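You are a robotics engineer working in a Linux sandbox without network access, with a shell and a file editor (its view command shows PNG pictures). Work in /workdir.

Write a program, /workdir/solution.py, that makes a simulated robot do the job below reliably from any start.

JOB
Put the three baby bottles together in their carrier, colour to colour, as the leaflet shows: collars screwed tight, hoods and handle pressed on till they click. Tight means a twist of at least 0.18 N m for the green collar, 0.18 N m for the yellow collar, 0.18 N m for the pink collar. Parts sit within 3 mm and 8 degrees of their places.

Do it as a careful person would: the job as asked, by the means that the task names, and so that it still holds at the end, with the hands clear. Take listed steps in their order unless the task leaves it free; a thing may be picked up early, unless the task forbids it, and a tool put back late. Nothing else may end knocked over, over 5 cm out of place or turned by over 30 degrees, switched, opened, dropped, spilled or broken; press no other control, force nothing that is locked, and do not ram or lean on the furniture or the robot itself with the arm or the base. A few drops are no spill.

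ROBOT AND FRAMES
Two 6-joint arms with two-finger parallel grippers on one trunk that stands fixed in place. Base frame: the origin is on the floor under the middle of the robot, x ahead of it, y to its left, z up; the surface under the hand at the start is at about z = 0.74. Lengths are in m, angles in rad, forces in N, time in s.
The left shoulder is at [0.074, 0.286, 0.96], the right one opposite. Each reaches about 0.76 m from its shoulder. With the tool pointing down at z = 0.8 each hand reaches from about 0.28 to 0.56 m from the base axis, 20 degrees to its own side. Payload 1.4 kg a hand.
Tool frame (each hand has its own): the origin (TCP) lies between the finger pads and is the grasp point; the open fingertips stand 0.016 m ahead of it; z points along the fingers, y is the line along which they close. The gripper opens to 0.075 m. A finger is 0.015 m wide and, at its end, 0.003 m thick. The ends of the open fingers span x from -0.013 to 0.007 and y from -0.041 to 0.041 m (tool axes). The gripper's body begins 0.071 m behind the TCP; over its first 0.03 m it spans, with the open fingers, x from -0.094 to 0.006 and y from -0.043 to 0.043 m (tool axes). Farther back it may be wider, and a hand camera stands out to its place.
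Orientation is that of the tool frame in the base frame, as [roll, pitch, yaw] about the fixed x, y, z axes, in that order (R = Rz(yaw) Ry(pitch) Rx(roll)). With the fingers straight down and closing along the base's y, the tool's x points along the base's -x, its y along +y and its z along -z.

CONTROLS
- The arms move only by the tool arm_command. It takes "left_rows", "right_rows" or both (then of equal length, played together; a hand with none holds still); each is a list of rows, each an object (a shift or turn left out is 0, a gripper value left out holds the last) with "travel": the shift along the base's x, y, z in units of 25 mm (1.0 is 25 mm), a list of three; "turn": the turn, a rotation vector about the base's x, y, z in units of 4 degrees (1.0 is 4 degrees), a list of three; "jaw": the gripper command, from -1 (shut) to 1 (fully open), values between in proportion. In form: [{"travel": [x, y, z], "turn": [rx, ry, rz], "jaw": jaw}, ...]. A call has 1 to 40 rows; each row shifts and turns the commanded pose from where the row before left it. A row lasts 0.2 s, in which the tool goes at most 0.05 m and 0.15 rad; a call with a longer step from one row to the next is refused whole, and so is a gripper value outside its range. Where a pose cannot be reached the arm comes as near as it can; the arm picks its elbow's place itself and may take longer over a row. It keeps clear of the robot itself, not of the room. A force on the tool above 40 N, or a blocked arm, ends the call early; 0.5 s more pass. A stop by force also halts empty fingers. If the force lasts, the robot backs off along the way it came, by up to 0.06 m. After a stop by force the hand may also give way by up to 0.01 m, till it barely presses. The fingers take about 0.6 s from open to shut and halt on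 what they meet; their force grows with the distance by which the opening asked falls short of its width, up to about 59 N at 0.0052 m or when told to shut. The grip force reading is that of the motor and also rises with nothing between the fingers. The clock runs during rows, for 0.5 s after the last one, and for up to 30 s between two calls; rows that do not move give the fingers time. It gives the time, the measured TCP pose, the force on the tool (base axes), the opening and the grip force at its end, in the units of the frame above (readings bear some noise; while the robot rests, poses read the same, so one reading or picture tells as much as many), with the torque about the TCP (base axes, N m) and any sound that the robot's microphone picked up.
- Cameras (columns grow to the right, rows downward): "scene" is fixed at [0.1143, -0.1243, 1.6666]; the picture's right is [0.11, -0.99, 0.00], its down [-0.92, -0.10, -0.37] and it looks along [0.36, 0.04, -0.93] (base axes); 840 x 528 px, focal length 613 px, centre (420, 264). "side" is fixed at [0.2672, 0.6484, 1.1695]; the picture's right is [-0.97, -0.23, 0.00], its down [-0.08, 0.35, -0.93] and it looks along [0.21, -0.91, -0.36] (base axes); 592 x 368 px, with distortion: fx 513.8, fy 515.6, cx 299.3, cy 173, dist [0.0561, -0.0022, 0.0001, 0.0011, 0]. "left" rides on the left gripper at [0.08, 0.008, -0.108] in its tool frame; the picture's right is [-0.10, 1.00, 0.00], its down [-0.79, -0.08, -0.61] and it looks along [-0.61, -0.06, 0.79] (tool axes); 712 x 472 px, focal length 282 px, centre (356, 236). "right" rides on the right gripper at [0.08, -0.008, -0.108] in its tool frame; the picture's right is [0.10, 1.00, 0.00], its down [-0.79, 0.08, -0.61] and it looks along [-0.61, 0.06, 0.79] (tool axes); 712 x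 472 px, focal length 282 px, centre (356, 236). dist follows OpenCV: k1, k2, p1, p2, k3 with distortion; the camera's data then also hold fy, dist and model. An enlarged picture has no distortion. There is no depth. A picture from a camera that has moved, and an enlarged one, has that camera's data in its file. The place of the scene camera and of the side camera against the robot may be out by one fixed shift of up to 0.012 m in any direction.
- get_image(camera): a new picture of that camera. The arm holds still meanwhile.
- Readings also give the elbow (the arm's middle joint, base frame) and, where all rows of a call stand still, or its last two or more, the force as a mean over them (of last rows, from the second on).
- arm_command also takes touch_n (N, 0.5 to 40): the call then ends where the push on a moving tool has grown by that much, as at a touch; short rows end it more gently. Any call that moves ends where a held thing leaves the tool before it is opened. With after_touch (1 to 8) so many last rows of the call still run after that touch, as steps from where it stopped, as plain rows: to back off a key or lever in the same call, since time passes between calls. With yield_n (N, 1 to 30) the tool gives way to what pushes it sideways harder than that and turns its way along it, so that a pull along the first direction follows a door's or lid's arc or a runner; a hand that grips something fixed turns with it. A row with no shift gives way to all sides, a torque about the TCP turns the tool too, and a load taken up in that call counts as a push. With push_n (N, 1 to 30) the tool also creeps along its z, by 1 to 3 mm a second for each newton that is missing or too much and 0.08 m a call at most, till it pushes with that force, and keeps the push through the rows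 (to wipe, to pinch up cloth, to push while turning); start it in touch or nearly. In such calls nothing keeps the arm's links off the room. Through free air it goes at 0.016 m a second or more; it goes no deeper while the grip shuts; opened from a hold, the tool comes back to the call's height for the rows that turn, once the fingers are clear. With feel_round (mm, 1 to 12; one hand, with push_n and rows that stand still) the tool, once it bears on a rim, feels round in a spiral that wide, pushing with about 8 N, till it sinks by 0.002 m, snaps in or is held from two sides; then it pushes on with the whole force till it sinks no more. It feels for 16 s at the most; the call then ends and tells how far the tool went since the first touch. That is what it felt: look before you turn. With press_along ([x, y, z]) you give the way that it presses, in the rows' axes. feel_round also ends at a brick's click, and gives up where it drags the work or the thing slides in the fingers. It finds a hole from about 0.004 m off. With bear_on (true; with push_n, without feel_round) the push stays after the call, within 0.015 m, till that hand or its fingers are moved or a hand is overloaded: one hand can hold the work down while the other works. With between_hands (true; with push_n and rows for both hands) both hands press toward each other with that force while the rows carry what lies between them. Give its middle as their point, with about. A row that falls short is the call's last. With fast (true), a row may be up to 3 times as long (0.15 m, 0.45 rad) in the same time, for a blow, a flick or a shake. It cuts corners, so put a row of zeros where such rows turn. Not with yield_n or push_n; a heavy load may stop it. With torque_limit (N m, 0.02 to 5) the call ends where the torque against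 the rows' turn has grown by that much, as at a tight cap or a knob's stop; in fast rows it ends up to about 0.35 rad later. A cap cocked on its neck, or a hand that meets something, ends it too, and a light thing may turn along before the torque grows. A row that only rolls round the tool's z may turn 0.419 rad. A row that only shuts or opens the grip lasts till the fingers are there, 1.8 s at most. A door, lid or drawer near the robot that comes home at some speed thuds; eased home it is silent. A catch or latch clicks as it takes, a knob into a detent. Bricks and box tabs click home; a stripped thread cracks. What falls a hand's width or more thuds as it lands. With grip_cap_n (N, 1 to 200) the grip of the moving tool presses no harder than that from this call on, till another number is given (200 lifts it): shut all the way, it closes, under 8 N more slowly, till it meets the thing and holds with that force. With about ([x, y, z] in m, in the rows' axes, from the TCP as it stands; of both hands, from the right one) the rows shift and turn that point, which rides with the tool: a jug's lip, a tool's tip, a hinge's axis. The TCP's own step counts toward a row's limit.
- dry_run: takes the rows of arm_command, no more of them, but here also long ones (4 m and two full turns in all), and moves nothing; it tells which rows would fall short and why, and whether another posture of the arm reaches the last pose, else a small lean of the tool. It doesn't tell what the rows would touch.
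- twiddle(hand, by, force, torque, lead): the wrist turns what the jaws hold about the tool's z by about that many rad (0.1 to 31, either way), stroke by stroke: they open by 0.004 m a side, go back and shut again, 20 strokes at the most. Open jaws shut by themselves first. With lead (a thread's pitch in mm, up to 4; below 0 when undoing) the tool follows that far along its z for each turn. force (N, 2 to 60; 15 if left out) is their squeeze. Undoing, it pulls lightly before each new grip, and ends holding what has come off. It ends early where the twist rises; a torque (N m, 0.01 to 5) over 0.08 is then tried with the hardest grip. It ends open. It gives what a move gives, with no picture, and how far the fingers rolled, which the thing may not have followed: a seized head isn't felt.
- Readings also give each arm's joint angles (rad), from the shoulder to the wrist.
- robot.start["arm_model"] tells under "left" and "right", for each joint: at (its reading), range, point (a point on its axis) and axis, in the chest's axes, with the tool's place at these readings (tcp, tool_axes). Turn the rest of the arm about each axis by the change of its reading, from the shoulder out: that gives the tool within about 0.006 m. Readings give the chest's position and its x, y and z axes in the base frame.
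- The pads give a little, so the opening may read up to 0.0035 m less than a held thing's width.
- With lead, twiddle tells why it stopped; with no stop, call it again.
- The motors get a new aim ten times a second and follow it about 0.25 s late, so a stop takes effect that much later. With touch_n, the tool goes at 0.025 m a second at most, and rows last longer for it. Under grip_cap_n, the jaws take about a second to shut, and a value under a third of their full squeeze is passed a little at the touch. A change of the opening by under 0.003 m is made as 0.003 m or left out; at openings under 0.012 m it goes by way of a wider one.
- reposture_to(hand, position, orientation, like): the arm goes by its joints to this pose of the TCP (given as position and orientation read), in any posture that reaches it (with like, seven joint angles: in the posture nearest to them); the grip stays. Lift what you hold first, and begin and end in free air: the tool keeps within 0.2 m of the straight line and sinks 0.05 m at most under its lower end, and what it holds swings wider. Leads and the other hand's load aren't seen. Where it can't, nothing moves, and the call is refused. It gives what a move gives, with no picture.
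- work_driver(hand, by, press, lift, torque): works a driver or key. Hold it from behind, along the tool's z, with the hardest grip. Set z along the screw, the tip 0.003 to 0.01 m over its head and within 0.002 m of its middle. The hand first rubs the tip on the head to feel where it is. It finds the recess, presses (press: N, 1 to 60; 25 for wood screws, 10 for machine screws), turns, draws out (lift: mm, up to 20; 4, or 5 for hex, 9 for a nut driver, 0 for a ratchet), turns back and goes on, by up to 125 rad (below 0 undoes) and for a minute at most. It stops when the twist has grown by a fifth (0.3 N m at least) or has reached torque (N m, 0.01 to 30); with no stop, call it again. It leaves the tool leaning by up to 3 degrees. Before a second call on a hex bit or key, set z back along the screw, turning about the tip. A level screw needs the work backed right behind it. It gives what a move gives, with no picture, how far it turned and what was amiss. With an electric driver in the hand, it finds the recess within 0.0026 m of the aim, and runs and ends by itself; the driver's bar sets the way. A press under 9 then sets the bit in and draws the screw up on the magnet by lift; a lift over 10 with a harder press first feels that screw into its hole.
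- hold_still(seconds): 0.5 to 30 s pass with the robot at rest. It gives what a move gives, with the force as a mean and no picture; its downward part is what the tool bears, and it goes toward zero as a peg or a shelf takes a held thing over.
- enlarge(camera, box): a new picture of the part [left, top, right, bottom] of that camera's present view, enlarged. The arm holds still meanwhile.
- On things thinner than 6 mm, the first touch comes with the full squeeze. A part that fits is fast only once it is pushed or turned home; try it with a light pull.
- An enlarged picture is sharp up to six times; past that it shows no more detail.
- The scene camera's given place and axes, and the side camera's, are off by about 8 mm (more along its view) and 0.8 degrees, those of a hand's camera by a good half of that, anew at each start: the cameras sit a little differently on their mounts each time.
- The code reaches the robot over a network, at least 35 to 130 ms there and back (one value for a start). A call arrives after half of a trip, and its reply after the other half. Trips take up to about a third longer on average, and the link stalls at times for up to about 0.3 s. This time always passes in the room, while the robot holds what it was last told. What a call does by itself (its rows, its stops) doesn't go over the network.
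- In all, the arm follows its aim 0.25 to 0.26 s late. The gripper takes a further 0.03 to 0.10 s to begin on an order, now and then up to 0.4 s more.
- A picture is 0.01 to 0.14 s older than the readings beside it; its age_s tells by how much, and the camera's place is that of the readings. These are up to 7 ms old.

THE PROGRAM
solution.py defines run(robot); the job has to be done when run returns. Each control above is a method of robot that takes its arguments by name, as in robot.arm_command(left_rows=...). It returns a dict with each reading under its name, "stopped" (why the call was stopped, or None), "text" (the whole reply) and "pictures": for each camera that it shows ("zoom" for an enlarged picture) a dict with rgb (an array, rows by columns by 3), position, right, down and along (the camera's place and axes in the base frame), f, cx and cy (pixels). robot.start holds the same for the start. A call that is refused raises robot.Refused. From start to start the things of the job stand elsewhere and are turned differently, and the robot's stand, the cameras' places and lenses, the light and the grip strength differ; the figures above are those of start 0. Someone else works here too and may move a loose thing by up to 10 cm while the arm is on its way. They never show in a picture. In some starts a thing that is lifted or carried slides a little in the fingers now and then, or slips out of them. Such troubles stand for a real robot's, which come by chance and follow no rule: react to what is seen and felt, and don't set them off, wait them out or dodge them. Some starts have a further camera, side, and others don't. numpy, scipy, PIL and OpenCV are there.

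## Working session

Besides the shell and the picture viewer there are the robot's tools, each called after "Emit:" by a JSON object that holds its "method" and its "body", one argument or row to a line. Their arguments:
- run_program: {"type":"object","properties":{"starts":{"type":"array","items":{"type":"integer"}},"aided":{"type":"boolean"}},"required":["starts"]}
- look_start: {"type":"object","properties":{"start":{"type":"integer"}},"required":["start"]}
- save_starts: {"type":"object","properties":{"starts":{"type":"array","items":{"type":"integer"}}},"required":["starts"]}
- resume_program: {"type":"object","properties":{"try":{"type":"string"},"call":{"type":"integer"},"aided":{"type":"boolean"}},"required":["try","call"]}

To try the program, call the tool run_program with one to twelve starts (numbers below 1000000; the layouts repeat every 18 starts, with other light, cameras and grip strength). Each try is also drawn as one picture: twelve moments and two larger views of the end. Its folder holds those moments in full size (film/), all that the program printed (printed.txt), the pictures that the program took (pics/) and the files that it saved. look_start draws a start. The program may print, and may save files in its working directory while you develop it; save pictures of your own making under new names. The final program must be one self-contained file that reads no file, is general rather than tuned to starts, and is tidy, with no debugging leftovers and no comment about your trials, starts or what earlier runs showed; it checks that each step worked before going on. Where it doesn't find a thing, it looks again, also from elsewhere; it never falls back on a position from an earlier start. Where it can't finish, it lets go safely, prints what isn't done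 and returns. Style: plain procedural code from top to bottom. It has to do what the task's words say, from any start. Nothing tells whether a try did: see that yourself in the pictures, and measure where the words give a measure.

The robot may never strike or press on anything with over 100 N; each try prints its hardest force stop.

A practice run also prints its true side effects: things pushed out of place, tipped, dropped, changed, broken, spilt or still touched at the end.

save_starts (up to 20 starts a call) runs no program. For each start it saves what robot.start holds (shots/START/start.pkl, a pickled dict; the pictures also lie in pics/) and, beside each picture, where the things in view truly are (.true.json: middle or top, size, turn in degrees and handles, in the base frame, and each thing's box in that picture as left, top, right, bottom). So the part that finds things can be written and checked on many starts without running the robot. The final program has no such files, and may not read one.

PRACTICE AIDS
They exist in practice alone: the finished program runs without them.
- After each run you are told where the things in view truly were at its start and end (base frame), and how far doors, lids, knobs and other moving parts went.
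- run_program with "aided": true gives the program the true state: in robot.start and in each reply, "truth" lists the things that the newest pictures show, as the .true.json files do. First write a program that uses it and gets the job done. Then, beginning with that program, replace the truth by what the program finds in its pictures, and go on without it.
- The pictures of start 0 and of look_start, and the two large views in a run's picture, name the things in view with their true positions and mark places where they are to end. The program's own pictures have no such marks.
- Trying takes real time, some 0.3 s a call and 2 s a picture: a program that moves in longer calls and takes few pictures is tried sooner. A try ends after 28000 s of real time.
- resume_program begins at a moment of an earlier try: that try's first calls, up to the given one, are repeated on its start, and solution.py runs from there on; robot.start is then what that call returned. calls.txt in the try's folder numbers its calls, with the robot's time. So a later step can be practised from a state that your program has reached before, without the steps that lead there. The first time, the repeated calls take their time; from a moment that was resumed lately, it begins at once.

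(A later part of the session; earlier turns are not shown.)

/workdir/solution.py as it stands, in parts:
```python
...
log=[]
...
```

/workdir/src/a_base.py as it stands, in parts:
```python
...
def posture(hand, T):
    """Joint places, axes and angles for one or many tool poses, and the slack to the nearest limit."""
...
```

```bash
cd /workdir; python3 - <<'E'
import sys,pickle; sys.path.insert(0,'src')
from a_base import *
np.set_printoptions(linewidth=200,formatter={'float':lambda x:f'{x:5.1f}'})
L=pickle.load(open('runs/007_start14/log.pkl','rb'))
prev=None
for tag,h,C,R,t,f in L[2:]:
    qc,qr=posture(h,C)['angles'],posture(h,R)['angles']
    if prev is not None: print(f'{tag:9s}',(R-prev[0])[:3,3]*1e3,'dq',(qr-prev[1])*1e3,'e',(qc-qr)*1e3)
    prev=R,qr
E
```

```text
rest      [  0.8  -0.4   0.6] dq [ -0.5   1.7  -4.2   0.6  -1.8   1.2] e [  1.3  19.9  -9.1 -18.9  12.6  -8.9]
rest      [  0.1   0.0   0.1] dq [ -0.0   0.6  -1.3   0.7   0.0  -0.0] e [  1.4  19.4  -7.9 -19.6  12.6  -8.9]
rest      [  0.0   0.0   0.0] dq [  0.0   0.0   0.0   0.0   0.0   0.0] e [  1.4  19.4  -7.9 -19.6  12.6  -8.9]
down      [  1.8   0.6   0.4] dq [  0.5   2.4  -2.9  -5.5   0.8  -1.3] e [  0.9  15.6   5.3 -22.9  11.8  -7.6]
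down      [  1.9   1.0  -2.1] dq [  1.6   1.3   8.8 -16.1  -0.9   1.3] e [ -0.7  12.9   6.5 -15.5  12.7  -8.8]
down      [  0.3  -0.4  -0.7] dq [ -1.0  -0.5   4.0  -4.5   0.6  -0.8] e [  0.3  12.2  12.4 -19.7  12.1  -8.0]
down      [  0.6   0.4  -2.0] dq [ -0.1   1.7   5.4  -7.1   2.0  -0.1] e [  0.4   9.3  16.8 -21.2  10.1  -8.0]
down      [ -0.1  -0.1  -3.4] dq [  0.9  -1.6  15.6 -13.0  -3.5   0.8] e [ -0.5   9.9  10.8 -16.7  13.6  -8.7]
down      [  0.5  -0.1  -1.7] dq [ -1.1  -1.0   9.1 -10.2   2.6  -0.9] e [  0.6   9.9  11.1 -15.1  11.0  -7.8]
down      [ -0.2   0.2  -2.8] dq [  0.9   2.1   6.3  -4.4  -1.5   0.7] e [ -0.3   6.9  14.1 -19.1  12.5  -8.5]
down      [  0.8  -0.2  -0.4] dq [ -1.1   0.0   2.7  -5.8   1.6  -0.9] e [  0.8   6.0  20.6 -21.7  10.9  -7.6]
down      [  0.0  -0.5  -2.2] dq [ -1.1  -1.4  11.0  -9.5   0.6  -0.9] e [  1.9   6.8  18.7 -20.5  10.2  -6.7]
down      [  0.0   0.8  -0.5] dq [  1.8   0.4   1.4  -1.8  -1.0   1.5] e [  0.1   5.8  26.2 -27.0  11.2  -8.2]
down      [  0.1   0.1  -2.5] dq [  0.2   0.5   8.7  -8.3  -0.1   0.2] e [ -0.0   4.7  26.2 -27.0  11.3  -8.3]
down      [  0.2   0.3  -2.6] dq [  0.5  -2.0  14.2 -14.2   0.3  -0.4] e [ -0.5   6.2  20.7 -21.0  11.0  -7.9]
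down      [  0.1   0.0  -2.1] dq [ -0.0   1.9   4.7  -4.6   0.0  -0.0] e [ -0.5   3.9  24.6 -24.6  11.0  -7.8]
down      [  0.3  -0.4  -2.4] dq [ -0.9  -1.7  13.0 -13.2  -0.1   0.1] e [  0.4   5.3  20.1 -19.4  11.1  -8.0]
up        [ -0.7   0.4  -0.4] dq [  0.5  -0.9   2.2   0.7   1.9  -1.2] e [ -0.1   6.5   9.5 -12.0   9.2  -6.7]
up        [  0.1   0.1  -0.1] dq [  0.6   2.6  -4.4   3.8  -1.3   0.5] e [ -0.7   4.3   5.3  -7.7  10.5  -7.2]
up        [  0.9  -0.2   1.9] dq [ -0.7   0.3  -6.3   2.1   0.4  -0.6] e [  0.1   4.6   2.9  -1.5  10.1  -6.6]
up        [  0.2  -0.3   1.9] dq [ -0.5  -0.8  -5.5   4.3  -0.9   1.3] e [  0.6   5.9  -0.4   2.4  11.0  -7.8]
up        [  0.0   0.8   2.4] dq [  1.5   0.3  -9.7   8.3   0.3  -0.4] e [ -0.9   6.2   0.4   2.3  10.7  -7.4]
up        [ -0.3  -0.4  -0.1] dq [ -0.5   0.4  -1.1   2.7  -0.8   1.2] e [ -0.4   6.5  -7.6   8.0  11.6  -8.6]
up        [  0.4   0.3   4.3] dq [  0.3  -0.5 -14.7  11.2   1.0  -1.4] e [ -0.7   7.8  -2.0   5.2  10.6  -7.2]
up        [ -0.4  -0.4   1.2] dq [ -0.5   0.6  -6.5   7.9  -0.9   1.3] e [ -0.2   8.1  -4.8   5.7  11.5  -8.4]
up        [  0.6  -0.1   2.6] dq [ -0.4   1.8 -12.4   8.5   0.2  -0.4] e [  0.2   7.2  -2.0   5.7  11.2  -8.1]
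up        [  0.3  -0.3   2.1] dq [ -0.8   0.1  -7.7   5.6   0.4  -0.6] e [  1.0   8.1  -3.8   8.6  10.8  -7.4]
up        [ -0.5  -0.2   1.4] dq [ -0.3   0.6  -7.3   8.7   0.2  -0.2] e [  1.2   8.7  -6.3   8.5  10.7  -7.2]
up        [ -0.5   0.1   1.6] dq [  0.4   1.0  -8.7   9.7  -0.2   0.3] e [  0.9   9.0  -7.5   7.4  10.9  -7.6]
up        [ -0.3   0.9   2.8] dq [  2.0   1.2 -13.0  11.8  -0.6   0.8] e [ -1.1   9.2  -4.6   4.3  11.4  -8.3]
up        [  0.8   0.1   3.3] dq [ -0.0   1.8 -14.3   8.6  -0.0  -0.1] e [ -1.1   8.9  -0.5   4.6  11.4  -8.3]
down      [  0.1  -0.2  -0.6] dq [ -0.5   2.2  -1.8   1.6   0.3  -0.4] e [ -0.6   5.2  11.5  -5.8  11.1  -7.9]
down      [ -0.1   0.3   0.0] dq [  0.7  -2.6   4.8  -4.2  -0.4   0.6] e [ -1.3   6.5  16.8 -10.3  11.5  -8.5]
down      [ -0.8  -0.2  -1.3] dq [ -0.3  -0.4   4.1   0.2   0.8  -1.0] e [ -1.0   5.6  22.5 -19.2  10.8  -7.4]
down      [ -0.2  -0.2  -2.1] dq [ -0.3   2.0   3.7  -1.7  -0.4   0.6] e [ -0.7   2.5  28.6 -26.1  11.2  -8.1]
down      [ -1.4  -0.5  -5.8] dq [ -1.1  -1.8  22.7 -13.0   2.3  -1.7] e [  0.4   3.2  15.4 -21.7   8.9  -6.3]
down      [  0.2   0.0  -2.4] dq [  0.3   1.8   6.0  -5.8  -1.2   0.3] e [  0.1   0.4  18.9 -24.3  10.0  -6.6]
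down      [  0.3   0.5  -1.8] dq [  1.0  -3.6  14.3 -14.7  -0.6   0.8] e [ -0.9   3.2  13.9 -18.1  10.6  -7.4]
down      [  0.0  -0.5  -1.9] dq [ -1.1   0.9   5.4  -4.3   0.6  -0.9] e [  0.2   1.5  17.6 -22.2  10.0  -6.5]
down      [  0.1   0.2  -3.2] dq [  0.4  -0.8  14.0 -13.2  -0.2   0.3] e [ -0.2   1.5  12.7 -17.3  10.2  -6.8]
down      [  0.2   0.8   0.0] dq [  1.7   1.5  -2.3   0.8  -1.0   1.4] e [ -1.9  -0.6  24.0 -26.5  11.2  -8.2]
out       [  0.1  -0.2  -0.1] dq [ -0.5   0.3  -0.0  -0.3   0.3  -0.4] e [ -1.8   3.7  17.0 -23.7  11.1  -8.1]
out       [  0.4  -1.0  -1.0] dq [ -2.5   2.9  -1.2   0.3   1.3  -0.4] e [  0.4   5.4  11.2 -21.6  10.0  -8.0]
out       [  0.0   0.0   0.0] dq [  0.0   0.0   0.0   0.0   0.0   0.0] e [  0.0  10.0   4.1 -19.1  10.2  -8.3]
out       [  0.9   0.2  -1.7] dq [  0.5   6.9  -5.0   1.2  -1.2   0.4] e [ -0.8   7.7   2.0 -17.7  11.7  -9.0]
out       [  0.1   0.0   0.0] dq [ -0.0  -0.6   1.4  -1.7   0.0  -0.0] e [ -1.1  12.9  -6.6 -13.4  11.9  -9.3]
out       [  1.9   0.4   0.7] dq [ -0.1   5.0  -9.0  -0.0   1.0  -0.1] e [ -1.3  12.6  -4.9 -10.8  11.0  -9.4]
out       [  2.2   0.3  -0.3] dq [ -0.1   8.2 -10.7   0.5   0.0  -0.1] e [ -1.6   9.1  -1.5  -8.7  11.2  -9.6]
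out       [  0.8  -0.4   1.1] dq [ -0.8   0.6  -4.2   0.5  -0.6  -0.7] e [ -1.1  13.2  -4.7  -6.5  11.9  -9.2]
out       [  1.1  -0.1  -1.3] dq [ -0.5   6.7  -6.2   1.4  -0.3   0.4] e [ -1.0  11.1  -5.9  -5.3  12.4 -10.0]
out       [  1.8   0.3   0.4] dq [ -0.1   4.5  -7.0  -1.5   0.6  -0.9] e [ -1.3  11.4  -6.5  -1.0  12.0  -9.3]
in        [  0.7   1.0   0.6] dq [  2.1   2.1  -5.0   0.8  -1.8   2.5] e [ -3.0   4.5   6.0  -4.6  13.6 -11.6]
in        [  0.0  -0.4  -0.2] dq [ -0.9  -0.4   1.4  -1.0   0.5  -0.7] e [ -1.8   0.2  12.0  -6.3  12.9 -10.6]
in        [ -0.9   0.0  -1.3] dq [  0.3  -0.4   4.2   0.2  -0.1   0.3] e [ -1.7  -4.1  15.2  -9.2  12.8 -10.6]
in        [ -0.9  -0.4  -1.7] dq [ -0.7   0.2   4.4   0.3   1.0  -1.4] e [ -0.7  -9.0  18.1 -12.1  11.6  -8.9]
in        [ -1.6   0.2  -1.9] dq [  1.0  -1.5   7.6  -0.1  -0.5   0.8] e [ -1.3 -12.2  17.8 -14.7  11.9  -9.4]
in        [ -1.8  -0.3  -3.1] dq [ -0.1  -1.0  10.8  -1.8   0.1  -0.0] e [ -0.9 -15.8  14.1 -15.4  11.7  -9.2]
in        [ -1.2  -0.4  -2.1] dq [ -0.5  -1.1   8.2  -2.1   0.3  -0.4] e [ -0.1 -19.3  13.1 -15.9  11.2  -8.5]
in        [ -0.6   0.5  -0.8] dq [  1.2  -0.5   3.2  -0.7  -0.1   0.2] e [ -0.9 -23.4  17.0 -17.7  11.0  -8.4]
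in        [ -1.1   0.3  -0.7] dq [  0.5  -2.9   6.6  -1.7   1.3  -0.4] e [ -1.1 -25.0  17.4 -18.5   9.6  -7.7]
in        [ -0.9  -0.2   0.3] dq [ -0.1  -4.2   5.4  -1.2   0.1  -0.1] e [ -0.6 -25.3  19.0 -19.7   9.3  -7.3]
in        [ -0.8  -0.6  -0.2] dq [ -0.7  -2.0   3.2   0.8  -0.6  -0.6] e [  0.4 -27.9  22.8 -23.0   9.7  -6.5]
in        [ -0.9  -0.2  -0.1] dq [ -0.1  -4.3   7.1  -2.8   0.1  -0.1] e [  0.9 -28.1  22.6 -22.6   9.5  -6.1]
in        [ -0.5  -0.2   1.0] dq [ -0.3  -4.3   3.4  -1.1   0.1  -0.2] e [  1.5 -28.2  26.0 -23.8   9.2  -5.6]
in        [ -1.9  -0.4   0.0] dq [ -0.2  -8.9  13.7  -4.9   0.1  -0.2] e [  2.0 -23.8  19.0 -21.3   8.8  -5.1]
left      [ -0.5   1.2  -0.2] dq [  2.7   0.7  -1.0   2.3  -0.9   1.4] e [  1.6 -23.8  18.9 -23.2   8.5  -4.7]
left      [  0.3   0.7   0.8] dq [  1.2  -2.2   1.7  -3.5   0.4  -0.7] e [  2.6 -20.9  16.1 -19.3   6.8  -2.2]
left      [ -0.2   0.2  -0.9] dq [  0.5  -1.0   5.0  -4.1  -0.3   0.4] e [  4.3 -19.2  10.0 -14.9   5.9  -0.8]
left      [ -0.2   0.6   0.1] dq [  1.4  -0.4   0.3   0.2  -0.8   1.2] e [  5.1 -18.0   8.6 -14.6   5.4  -0.1]
left      [  0.0   0.5   0.1] dq [  0.9   0.4  -1.0   0.6   0.6  -1.0] e [  6.5 -17.6   8.4 -14.8   3.5   2.7]
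left      [ -0.2   1.9   0.0] dq [  4.3   0.5  -0.8   0.3  -1.7   1.1] e [  4.4 -17.3   8.0 -14.7   3.9   3.4]
left      [  0.1   1.1   0.0] dq [  1.4   0.2   0.1  -1.3   2.3  -0.5] e [  5.2 -16.8   6.7 -13.0   0.4   5.8]
left      [ -0.5   1.2   0.4] dq [  2.6  -2.3   2.3  -1.0  -0.3   0.5] e [  4.8 -13.7   3.2 -11.5  -0.5   7.1]
right     [  0.0  -0.1  -0.1] dq [ -0.2  -0.1   0.6  -0.5   0.1  -0.2] e [  2.8 -14.4   3.9 -11.5   0.6   5.5]
right     [  0.2  -0.3   0.0] dq [ -0.7   0.7  -1.0   0.3   0.4  -0.6] e [  1.4 -15.8   6.1 -12.3   1.4   4.3]
right     [  0.4  -1.3  -0.2] dq [ -2.8   0.8  -0.4  -0.4   0.4  -0.6] e [  1.9 -17.4   7.7 -12.3   2.3   3.1]
right     [ -0.1   0.2   0.1] dq [  0.5  -0.3   0.0   0.3  -0.3   0.4] e [ -0.8 -17.9   8.8 -13.0   3.8   0.9]
right     [  0.1  -0.4   0.0] dq [ -0.7   0.2  -0.2   0.1  -0.7   1.1] e [ -2.3 -18.8  10.2 -13.5   5.7  -2.1]
right     [  0.1  -0.6   0.1] dq [ -1.4   0.0  -0.4   0.4   0.7  -1.1] e [ -3.2 -19.5  11.8 -14.3   6.3  -2.8]
right     [  0.0  -0.2   0.0] dq [ -0.4  -0.2   0.2  -0.1   0.2  -0.4] e [ -4.9 -20.1  12.6 -14.6   7.3  -4.2]
right     [  0.0  -2.0  -1.0] dq [ -3.4   0.4   2.6  -1.0  -1.8   1.3] e [ -3.7 -21.3  11.2 -14.0  10.4  -7.4]
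right     [  0.1  -0.9   0.1] dq [ -2.0  -2.3   3.9  -3.6   1.1  -1.7] e [ -3.9 -19.7   8.4 -10.8  10.5  -7.5]
right     [  0.0  -0.1   0.0] dq [  0.0  -0.1   0.1  -0.0  -1.1   1.7] e [ -6.2 -20.3   9.4 -11.1  12.9 -11.1]
z0.02 1   [  1.9   0.5  22.1] dq [  0.2   2.7 -86.8  70.1   0.9  -1.6] e [ -6.4 -14.1   2.8   3.2  12.0  -9.5]
rest      [  0.0   0.2   0.0] dq [  0.1  -1.0   1.9  -1.9   1.0   0.1] e [ -6.5 -13.1   0.9   5.1  11.1  -9.6]
z-0.02 1  [ -2.2   0.6 -18.5] dq [  2.2  -6.6  79.9 -63.3  -1.0   0.2] e [ -8.7 -15.5  14.4 -15.9  12.1  -9.8]
rest      [ -0.4  -0.9  -2.1] dq [ -1.6   0.2   6.9  -4.1  -0.2   0.3] e [ -7.1 -15.7   7.5 -11.8  12.3 -10.1]
z0.02 3   [  1.2  -1.2  17.5] dq [ -2.8   2.5 -70.4  59.9   0.4  -0.7] e [ -4.3  -9.2 -15.5  12.7  11.9  -9.4]
rest      [  0.0   0.0   0.2] dq [  0.0   0.1  -1.0   0.9   0.0   0.0] e [ -4.3  -9.3 -14.5  11.8  11.9  -9.4]
z-0.02 3  [ -1.2  -0.2 -17.0] dq [ -0.0  -3.5  69.9 -58.4   0.1   0.0] e [ -4.2 -14.9   9.0 -14.2  11.8  -9.4]
rest      [ -0.1   0.0  -0.1] dq [  0.0  -0.5   1.1  -0.6  -0.0   0.0] e [ -4.3 -14.4   7.8 -13.5  11.9  -9.4]
z0.02 8   [  1.8   0.4  18.3] dq [  0.3   2.6 -72.3  57.6  -0.2   0.2] e [ -4.6  -8.0 -13.3  13.3  12.1  -9.6]
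rest      [  0.1   0.1   0.1] dq [  0.2   0.6  -1.3   0.7  -0.1   0.2] e [ -4.7  -8.6 -12.0  12.6  12.2  -9.8]
z-0.02 8  [ -1.5  -1.2 -17.9] dq [ -2.5  -2.9  71.5 -57.6   2.5  -2.1] e [ -2.2 -14.7  10.0 -14.3   9.7  -7.7]
rest      [  0.0   0.0   0.0] dq [  0.0   0.0   0.0   0.0   0.0   0.0] e [ -2.2 -14.7  10.0 -14.3   9.7  -7.7]
z0.02 1   [  3.1   0.9  21.9] dq [  1.3   2.5 -83.2  60.8  -1.8   1.0] e [ -3.5  -8.2  -0.2   9.4  11.6  -8.7]
rest      [  0.1  -0.1   0.0] dq [ -0.3  -0.7   1.5  -1.8   0.1  -0.2] e [ -3.3  -7.5  -1.7  11.2  11.4  -8.5]
z-0.02 1  [ -1.0  -0.3 -18.4] dq [ -0.3  -2.1  72.6 -60.5   0.2  -0.2] e [ -2.9 -14.4  19.1 -12.8  11.2  -8.3]
rest      [ -0.2   0.2  -0.5] dq [  0.5   1.2  -0.6   1.4  -0.3   0.4] e [ -3.4 -15.6  19.7 -14.2  11.5  -8.7]
z0.02 3   [  0.5  -0.3  17.6] dq [ -1.2   2.1 -70.6  61.5   1.6  -1.0] e [ -2.3  -8.7  -3.1   8.7   9.8  -7.7]
rest      [  0.1  -0.1   0.1] dq [ -0.3  -1.8   3.1  -3.4   0.1  -0.2] e [ -2.0  -6.9  -6.2  12.1   9.7  -7.5]
z-0.02 3  [ -3.3  -1.0 -21.6] dq [  0.0  -2.9  82.7 -59.8  -2.9   0.1] e [ -2.0 -13.0   4.5 -12.5  12.6  -7.6]
rest      [ -0.1  -0.1  -0.2] dq [ -0.9   0.5  -0.3   0.8   2.5  -0.8] e [ -1.1 -13.5   4.8 -13.4  10.1  -6.8]
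z0.02 8   [  2.4   0.4  18.7] dq [  0.1   3.2 -74.0  56.8  -0.1   0.0] e [ -1.2  -7.7 -14.6  14.3  10.2  -6.8]
rest      [  0.1   0.0   0.1] dq [ -0.0  -0.6   0.9  -1.3   0.0  -0.0] e [ -1.1  -7.1 -15.5  15.6  10.2  -6.8]
z-0.02 8  [ -0.6   0.1 -15.6] dq [  0.4  -2.4  63.5 -55.1  -0.2   0.4] e [ -1.5 -13.7  14.4 -13.8  10.4  -7.1]
rest      [  0.0   0.0   0.0] dq [  0.0   0.0   0.0   0.0   0.0   0.0] e [ -1.5 -13.7  14.4 -13.8  10.4  -7.1]
j0 1      [ -1.1   0.8  -1.5] dq [  2.3  -0.6   5.3  -0.7  -1.1   0.2] e [ -0.8 -13.2   9.2 -13.1  11.5  -7.4]
j0 1      [  0.3   0.6   0.0] dq [ -0.5  -0.4   1.3  -3.0   6.0  -4.6] e [  2.7 -12.8   7.9 -10.1   5.5  -2.8]
j0 1      [  0.0   0.8   0.1] dq [  2.5   0.6  -1.3   0.7  -3.4   2.1] e [  3.2 -13.4   9.2 -10.8   8.9  -4.9]
j0 1      [ -0.3   0.9   0.1] dq [  1.9  -0.7   0.6   0.0   0.1  -0.1] e [  4.3 -12.7   8.6 -10.8   8.8  -4.8]
j0 1      [ -0.3   1.9  -0.4] dq [  2.9   1.0  -0.3   0.3   3.1  -1.7] e [  4.4 -13.7   8.9 -11.2   5.7  -3.0]
j0 1      [ -0.3   1.6  -1.0] dq [  3.2  -1.4   6.5  -6.1   0.5  -0.7] e [  4.2 -12.3   2.4  -5.1   5.2  -2.3]
j0 1      [ -0.4   1.6  -0.2] dq [  3.3  -0.6   1.7  -1.1  -0.2   0.3] e [  3.9 -11.7   0.7  -4.0   5.4  -2.6]
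j0 1      [ -0.3   1.8   0.1] dq [  3.6   0.1  -0.5   0.4   0.2  -0.3] e [  3.3 -11.8   1.2  -4.4   5.1  -2.3]
j0 -1     [ -0.2  -0.8  -0.3] dq [ -1.4  -1.6   3.6  -2.0  -0.3   0.5] e [  1.8 -10.3  -2.4  -2.4   5.5  -2.7]
j0 -1     [  0.3  -0.8  -0.6] dq [ -1.6   2.7  -2.4   1.8  -0.2   0.3] e [  0.4 -12.9   0.1  -4.2   5.7  -3.0]
j0 -1     [  0.1  -0.5   0.0] dq [ -0.9   0.1  -0.1   0.0  -0.6   0.9] e [ -1.7 -13.0   0.2  -4.2   6.3  -3.9]
j0 -1     [  0.0  -0.8   0.1] dq [ -1.8  -0.6   0.5   0.1   1.0  -1.5] e [ -2.9 -12.4  -0.3  -4.3   5.3  -2.5]
j0 -1     [  0.2  -1.2   0.1] dq [ -2.6  -0.0  -0.4   0.4   0.9  -1.3] e [ -3.3 -12.4   0.1  -4.7   4.4  -1.1]
j0 -1     [  0.0  -0.2   0.0] dq [ -0.2  -2.2   4.1  -3.9  -1.0   1.5] e [ -6.1 -10.2  -4.1  -0.7   5.4  -2.6]
j0 -1     [  0.6  -2.7   0.3] dq [ -5.6   0.7  -2.3   1.6   0.3  -0.5] e [ -3.6 -10.9  -1.8  -2.3   5.1  -2.2]
j0 -1     [  0.1  -0.4  -0.4] dq [ -0.7   2.1  -2.5   2.3  -0.7   1.1] e [ -5.9 -13.1   0.7  -4.6   5.8  -3.3]
j1 1      [ -0.2  -0.8   0.1] dq [ -1.7  -0.4  -0.1   1.5   0.9  -1.4] e [ -4.2  -8.6   0.8  -6.2   4.9  -1.9]
j1 1      [  0.2  -0.6  -0.2] dq [ -1.2  -0.6   2.1  -2.5  -0.5   0.7] e [ -3.0  -4.0  -1.3  -3.7   5.3  -2.6]
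j1 1      [  0.3  -0.9   0.4] dq [ -2.6  -1.3   1.1  -1.9   2.3  -0.5] e [ -0.4   1.2  -2.4  -1.8   3.0  -2.1]
j1 1      [  0.1   0.5  -0.7] dq [  2.3   2.7  -2.1   1.4  -4.2   0.3] e [ -2.8   2.5  -0.2  -3.3   7.2  -2.3]
j1 1      [  0.0   0.1   0.3] dq [  0.2  -1.9   2.5  -2.6  -0.1   0.2] e [ -3.0   8.4  -2.8  -0.7   7.3  -2.5]
j1 1      [  0.5  -0.2  -0.1] dq [ -0.5   4.1  -6.7   4.6  -0.3   0.4] e [ -2.5   8.3   3.9  -5.2   7.6  -2.9]
j1 1      [  0.0   0.0  -0.2] dq [  0.0  -0.0   0.9  -0.8   0.0   0.0] e [ -2.5  12.4   3.1  -4.4   7.6  -2.9]
j1 1      [  0.1   0.0  -3.8] dq [ -0.7   7.0   1.7  -1.7   1.8   0.3] e [ -1.8   9.3   1.4  -2.7   5.8  -3.2]
j1 -1     [  0.6   0.0   1.5] dq [ -0.2   0.9  -6.5   3.7   0.1  -0.2] e [ -1.6   4.5   7.9  -6.4   5.7  -3.0]
j1 -1     [  0.4   0.2   0.3] dq [  0.8  -1.1   1.7  -3.6  -1.3  -1.0] e [ -2.4   1.6   6.2  -2.8   7.0  -2.0]
j1 -1     [  0.0  -0.1  -0.1] dq [ -0.1   2.0  -3.4   3.4  -0.5   0.8] e [ -2.3  -4.4   9.7  -6.3   7.5  -2.8]
j1 -1     [  0.0   0.1   0.2] dq [ -1.1   0.1  -1.0   0.9   4.1  -0.1] e [ -1.2  -8.5  10.6  -7.1   3.4  -2.7]
j1 -1     [ -0.1   0.7   0.3] dq [  2.1  -2.0   2.6  -2.6  -2.0   0.1] e [ -3.3 -10.5   8.0  -4.5   5.5  -2.7]
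j1 -1     [  0.0   0.1  -0.1] dq [  0.2   0.1   0.3  -0.4  -0.1   0.2] e [ -3.5 -14.6   7.7  -4.1   5.6  -2.9]
j1 -1     [  0.1  -0.5   0.2] dq [ -2.4   0.1  -1.0   0.9   4.4  -0.4] e [ -1.0 -18.7   8.7  -5.0   1.2  -2.6]
j1 -1     [  0.0  -0.1   0.3] dq [ -0.3  -2.1   2.8  -2.7   0.7  -1.1] e [ -0.7 -20.6   5.9  -2.3   0.4  -1.4]
j2 1      [ -1.6  -0.6  -0.9] dq [ -0.2  -3.6   7.6   0.0  -1.6   0.7] e [ -0.5 -17.0   1.4  -2.3   2.0  -2.1]
j2 1      [ -0.4   0.0   0.2] dq [  0.1  -1.7   1.9  -0.1  -0.1   0.1] e [ -0.6 -15.3   2.5  -2.2   2.1  -2.2]
j2 1      [ -1.1   0.4  -0.4] dq [  1.6   0.5  -1.0   5.5  -1.9   1.4] e [ -2.3 -15.8   6.5  -7.7   4.0  -3.6]
j2 1      [ -0.1   0.5   0.0] dq [  0.9  -0.1   0.1  -0.1   0.6  -0.9] e [ -3.2 -15.7   9.4  -7.7   3.4  -2.7]
j2 1      [  0.1  -0.6   0.1] dq [ -1.1   0.0  -0.5   0.4  -0.5   0.7] e [ -2.0 -15.7  12.8  -8.1   3.9  -3.4]
j2 1      [ -1.3  -0.2  -2.6] dq [  0.0   0.9   6.3  -0.2  -0.0   0.0] e [ -2.1 -16.6   9.5  -7.9   3.9  -3.4]
j2 1      [  0.0  -0.3   0.0] dq [ -0.8  -2.3   4.2  -3.9   1.0  -1.5] e [ -1.3 -14.4   8.3  -3.9   2.9  -1.9]
j2 1      [ -0.2   0.5  -0.1] dq [  0.9   1.5  -2.6   3.1   0.6  -0.9] e [ -2.2 -15.8  13.9  -7.1   2.4  -1.0]
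j2 -1     [  0.1  -0.2  -0.1] dq [ -0.2   0.3  -0.0  -0.2  -0.9   1.5] e [ -2.0 -16.1  11.0  -6.8   3.3  -2.5]
j2 -1     [  0.1  -0.3   0.2] dq [ -0.7   0.3  -1.2   0.9   0.4  -0.6] e [ -1.3 -16.4   9.1  -7.7   2.9  -1.9]
j2 -1     [  0.3  -0.1   0.3] dq [ -0.5  -0.8   0.7  -1.9   0.4   1.2] e [ -0.7 -15.6   5.5  -5.8   2.5  -3.2]
j2 -1     [  0.1  -0.1   0.0] dq [ -0.3   0.4  -0.6   0.2   0.1  -0.2] e [ -0.5 -16.0   3.0  -6.0   2.4  -2.9]
j2 -1     [  0.0   0.1   0.3] dq [  0.4  -1.9   2.5  -2.6  -0.3  -1.3] e [ -0.9 -14.1  -2.5  -3.4   2.7  -1.6]
j2 -1     [  1.7   0.7   3.6] dq [  1.6  -0.7  -9.9   1.6  -2.3   0.5] e [ -2.5 -13.4   4.4  -5.0   5.0  -2.1]
j2 -1     [  0.0  -0.3  -0.4] dq [ -1.4   0.7   0.1   0.2   2.1   1.3] e [ -1.1 -14.2   1.4  -5.2   2.9  -3.4]
j2 -1     [  0.1  -0.3   0.1] dq [ -0.7   0.3  -0.8   0.5   0.4  -0.6] e [ -0.4 -14.4  -0.9  -5.7   2.5  -2.8]
j3 1      [  0.1  -0.3   0.1] dq [ -0.7   0.3  -0.8   0.5   0.4  -0.6] e [  0.3 -14.7  -0.1  -3.2   2.1  -2.3]
j3 1      [ -0.1   0.1   0.0] dq [  0.3  -0.4   0.6  -0.2  -0.1   0.2] e [  0.1 -14.3  -0.6  -0.0   2.3  -2.5]
j3 1      [ -0.6   0.2  -0.2] dq [  0.8   0.5  -1.1   3.6  -0.3  -1.0] e [ -0.7 -14.8   0.5  -0.7   2.6  -1.4]
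j3 1      [  0.0  -0.3   0.2] dq [ -0.4  -0.2  -0.5   0.7  -0.9   1.3] e [ -0.3 -14.7   1.0   1.6   3.5  -2.8]
j3 1      [ -0.1   0.4  -0.1] dq [  0.7  -0.2   0.7  -0.5   0.7  -1.1] e [ -1.0 -14.5   0.3   5.1   2.8  -1.7]
j3 1      [ -0.4   0.3  -0.2] dq [  0.8  -1.6   3.2  -1.6  -0.4   0.7] e [ -1.8 -12.9  -2.9   9.8   3.2  -2.3]
j3 1      [ -2.1   0.4  -0.7] dq [  1.5   0.1  -0.7   9.6  -0.3   0.4] e [ -3.3 -13.0  -2.2   3.2   3.5  -2.8]
j3 1      [  0.0  -0.5   0.0] dq [ -0.9  -0.4   0.5  -0.2  -0.6   1.0] e [ -2.4 -12.6  -2.7   6.3   4.1  -3.7]
j3 -1     [  0.0   0.0  -0.2] dq [ -0.0   2.0  -3.1   3.0   0.0   0.0] e [ -2.4 -14.7   0.3   0.3   4.1  -3.7]
j3 -1     [  0.1   0.0   0.1] dq [ -0.0  -1.6   2.8  -3.2   0.0  -0.0] e [ -2.4 -13.1  -2.4   0.5   4.1  -3.7]
j3 -1     [  0.3  -0.6   0.3] dq [ -1.4  -1.1   1.2  -2.1   0.8  -1.2] e [ -0.9 -12.0  -3.7  -0.4   3.3  -2.5]
j3 -1     [  0.1  -0.3   0.0] dq [ -1.8   0.2  -0.4   0.1   3.6  -0.7] e [  0.8 -12.2  -3.3  -3.5  -0.3  -1.8]
j3 -1     [  0.0   0.3   0.2] dq [  1.5   0.2  -1.2   0.9  -3.0   1.2] e [ -0.6 -12.4  -2.2  -7.4   2.7  -3.1]
j3 -1     [  1.9   0.1   1.7] dq [ -0.9  -0.5  -2.7  -5.8   1.7  -0.7] e [  0.2 -12.0   0.5  -4.6   1.0  -2.3]
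j3 -1     [  0.1  -0.2   0.1] dq [ -0.5   0.3  -0.9   0.6   0.3  -0.4] e [  0.7 -12.3   1.4  -8.1   0.7  -1.9]
j3 -1     [  0.3   0.3   0.4] dq [  0.9  -0.4  -0.2  -1.4  -1.5   0.8] e [ -0.2 -11.9   1.6  -9.7   2.3  -2.7]
j4 1      [  1.1   0.3   1.7] dq [ -0.0   0.3  -5.3   0.0   0.8  -0.0] e [ -0.2 -12.2   6.9  -9.7   4.4  -2.7]
j4 1      [ -0.1   0.4  -0.1] dq [  0.4  -0.2   0.7  -0.5   1.5  -0.5] e [ -0.6 -12.0   6.2  -9.2   5.9  -2.2]
j4 1      [ -0.1   0.4  -0.1] dq [  0.7   0.9  -1.3   1.4   0.7  -1.1] e [ -1.2 -12.8   7.5 -10.7   8.2  -1.0]
j4 1      [  0.0   0.0   0.0] dq [  0.0   0.0   0.0   0.0   0.0   0.0] e [ -1.2 -12.8   7.5 -10.7  11.2  -1.0]
j4 1      [  0.1   0.8   0.5] dq [ -1.7  -0.9   0.2  -1.3   9.9   0.2] e [  0.5 -11.9   7.3  -9.4   4.3  -1.3]
j4 1      [  0.1   0.5   0.0] dq [  1.4   0.8  -1.2   0.4  -1.8   1.2] e [ -0.9 -12.7   8.5  -9.8   9.1  -2.5]
j4 1      [  0.0   0.0   0.0] dq [  0.0   0.0   0.0   0.0   0.0   0.0] e [ -0.9 -12.7   8.5  -9.8  12.1  -2.5]
j4 1      [ -0.2   0.8  -0.2] dq [ -1.8  -0.3   1.4  -1.0  10.4  -0.6] e [  0.8 -12.4   7.1  -8.8   4.7  -1.8]
j4 -1     [  0.0  -0.1   0.1] dq [ -0.2  -0.0  -0.3   0.4   0.1  -0.2] e [  1.1 -12.3   7.4  -9.1   1.5  -1.6]
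j4 -1     [  0.2   0.0  -0.6] dq [  0.2  -1.3   5.1  -5.8  -0.5  -0.7] e [  0.9 -11.0   2.3  -3.3  -0.9  -1.0]
j4 -1     [ -0.3  -0.6  -1.1] dq [ -0.8   1.1   1.5   0.4  -0.5  -0.7] e [  1.7 -12.1   0.8  -3.7  -3.4  -0.2]
j4 -1     [ -0.1   0.2  -0.3] dq [  0.9  -0.4   1.8  -1.4  -1.5   0.7] e [  0.9 -11.8  -0.9  -2.3  -4.9  -1.0]
j4 -1     [  0.0   0.0   0.0] dq [  0.0   0.0   0.0   0.0   0.0   0.0] e [  0.9 -11.8  -0.9  -2.3  -7.9  -1.0]
j4 -1     [  0.0   0.3   0.0] dq [  1.5   1.2  -2.3   2.1  -2.7  -0.4] e [ -0.7 -13.0   1.4  -4.4  -8.2  -0.6]
j4 -1     [  0.0  -0.4   0.1] dq [ -0.8  -0.3   0.0   0.2  -0.1   0.2] e [  0.1 -12.7   1.4  -4.6 -11.0  -0.8]
j4 -1     [  0.1  -0.4   0.1] dq [  0.7  -0.9   1.3  -1.5  -4.9   1.4] e [ -0.6 -11.8   0.0  -3.2  -9.1  -2.2]
j5 1      [  0.0   0.0   0.0] dq [  0.0   0.0   0.0   0.0   0.0   0.0] e [ -0.6 -11.8   0.0  -3.2  -9.1   0.8]
j5 1      [  0.1  -0.7   0.1] dq [ -1.5  -0.0  -0.4   0.4   0.3  -0.4] e [  0.9 -11.8   0.4  -3.6  -9.3   4.2]
j5 1      [  0.0   0.0   0.0] dq [  0.0   0.0   0.0   0.0   0.0   0.0] e [  0.9 -11.8   0.4  -3.6  -9.3   7.2]
j5 1      [ -0.1   0.2   0.1] dq [  0.4  -0.3   0.0   0.3   0.4  -0.5] e [  0.5 -11.5   0.4  -3.8  -9.7  10.7]
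j5 1      [  0.1   0.3   0.0] dq [  0.9   0.6  -0.9   0.2  -2.9   7.4] e [ -0.4 -12.1   1.2  -4.0  -6.8   6.3]
j5 1      [  0.0  -0.5   0.2] dq [ -0.7  -1.3   1.6  -1.3  -0.6  -0.6] e [  0.4 -10.8  -0.4  -2.8  -6.2  10.0]
j5 1      [  0.0   0.1  -0.2] dq [ -0.2   1.1  -1.2   1.1   1.1  -0.1] e [  0.5 -11.8   0.8  -3.9  -7.3  13.1]
j5 1      [  0.0   0.0   0.1] dq [ -0.1  -1.1   1.8  -1.8  -2.0   9.1] e [  0.7 -10.7  -1.0  -2.1  -5.3   7.0]
j5 -1     [  0.0   0.0   0.0] dq [  0.0   0.0   0.0   0.0   0.0   0.0] e [  0.7 -10.7  -1.0  -2.1  -5.3   4.0]
j5 -1     [ -0.4   0.0  -0.4] dq [ -0.5  -0.8   2.5  -0.6   2.4  -2.1] e [  1.1  -9.9  -3.4  -1.5  -7.7   3.1]
j5 -1     [  0.0   0.0  -0.1] dq [  0.0  -0.0   0.4  -0.4   0.0   0.0] e [  1.1  -9.9  -3.9  -1.1  -7.7   0.1]
j5 -1     [ -0.1   0.0   0.0] dq [  0.0  -0.4   0.7  -0.2  -0.0   0.0] e [  1.1  -9.4  -4.5  -0.9  -7.6  -2.9]
j5 -1     [  0.1   0.0   0.2] dq [  1.2   0.5  -1.6   1.2  -3.6  -0.7] e [ -0.1 -10.0  -2.9  -2.0  -4.1  -5.3]
j5 -1     [ -0.1   0.2  -0.1] dq [  0.5  -0.3   0.9  -0.6  -0.3   0.4] e [ -0.6  -9.6  -3.8  -1.5  -3.8  -8.7]
j5 -1     [  0.2  -0.7   0.0] dq [ -1.4   1.5  -2.7   2.3   1.6  -7.0] e [  0.8 -11.1  -1.1  -3.7  -5.4  -4.7]
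j5 -1     [  0.0   0.0   0.1] dq [  0.0   0.0  -0.4   0.4   0.0   0.0] e [  0.8 -11.2  -0.7  -4.1  -5.4  -7.7]
```

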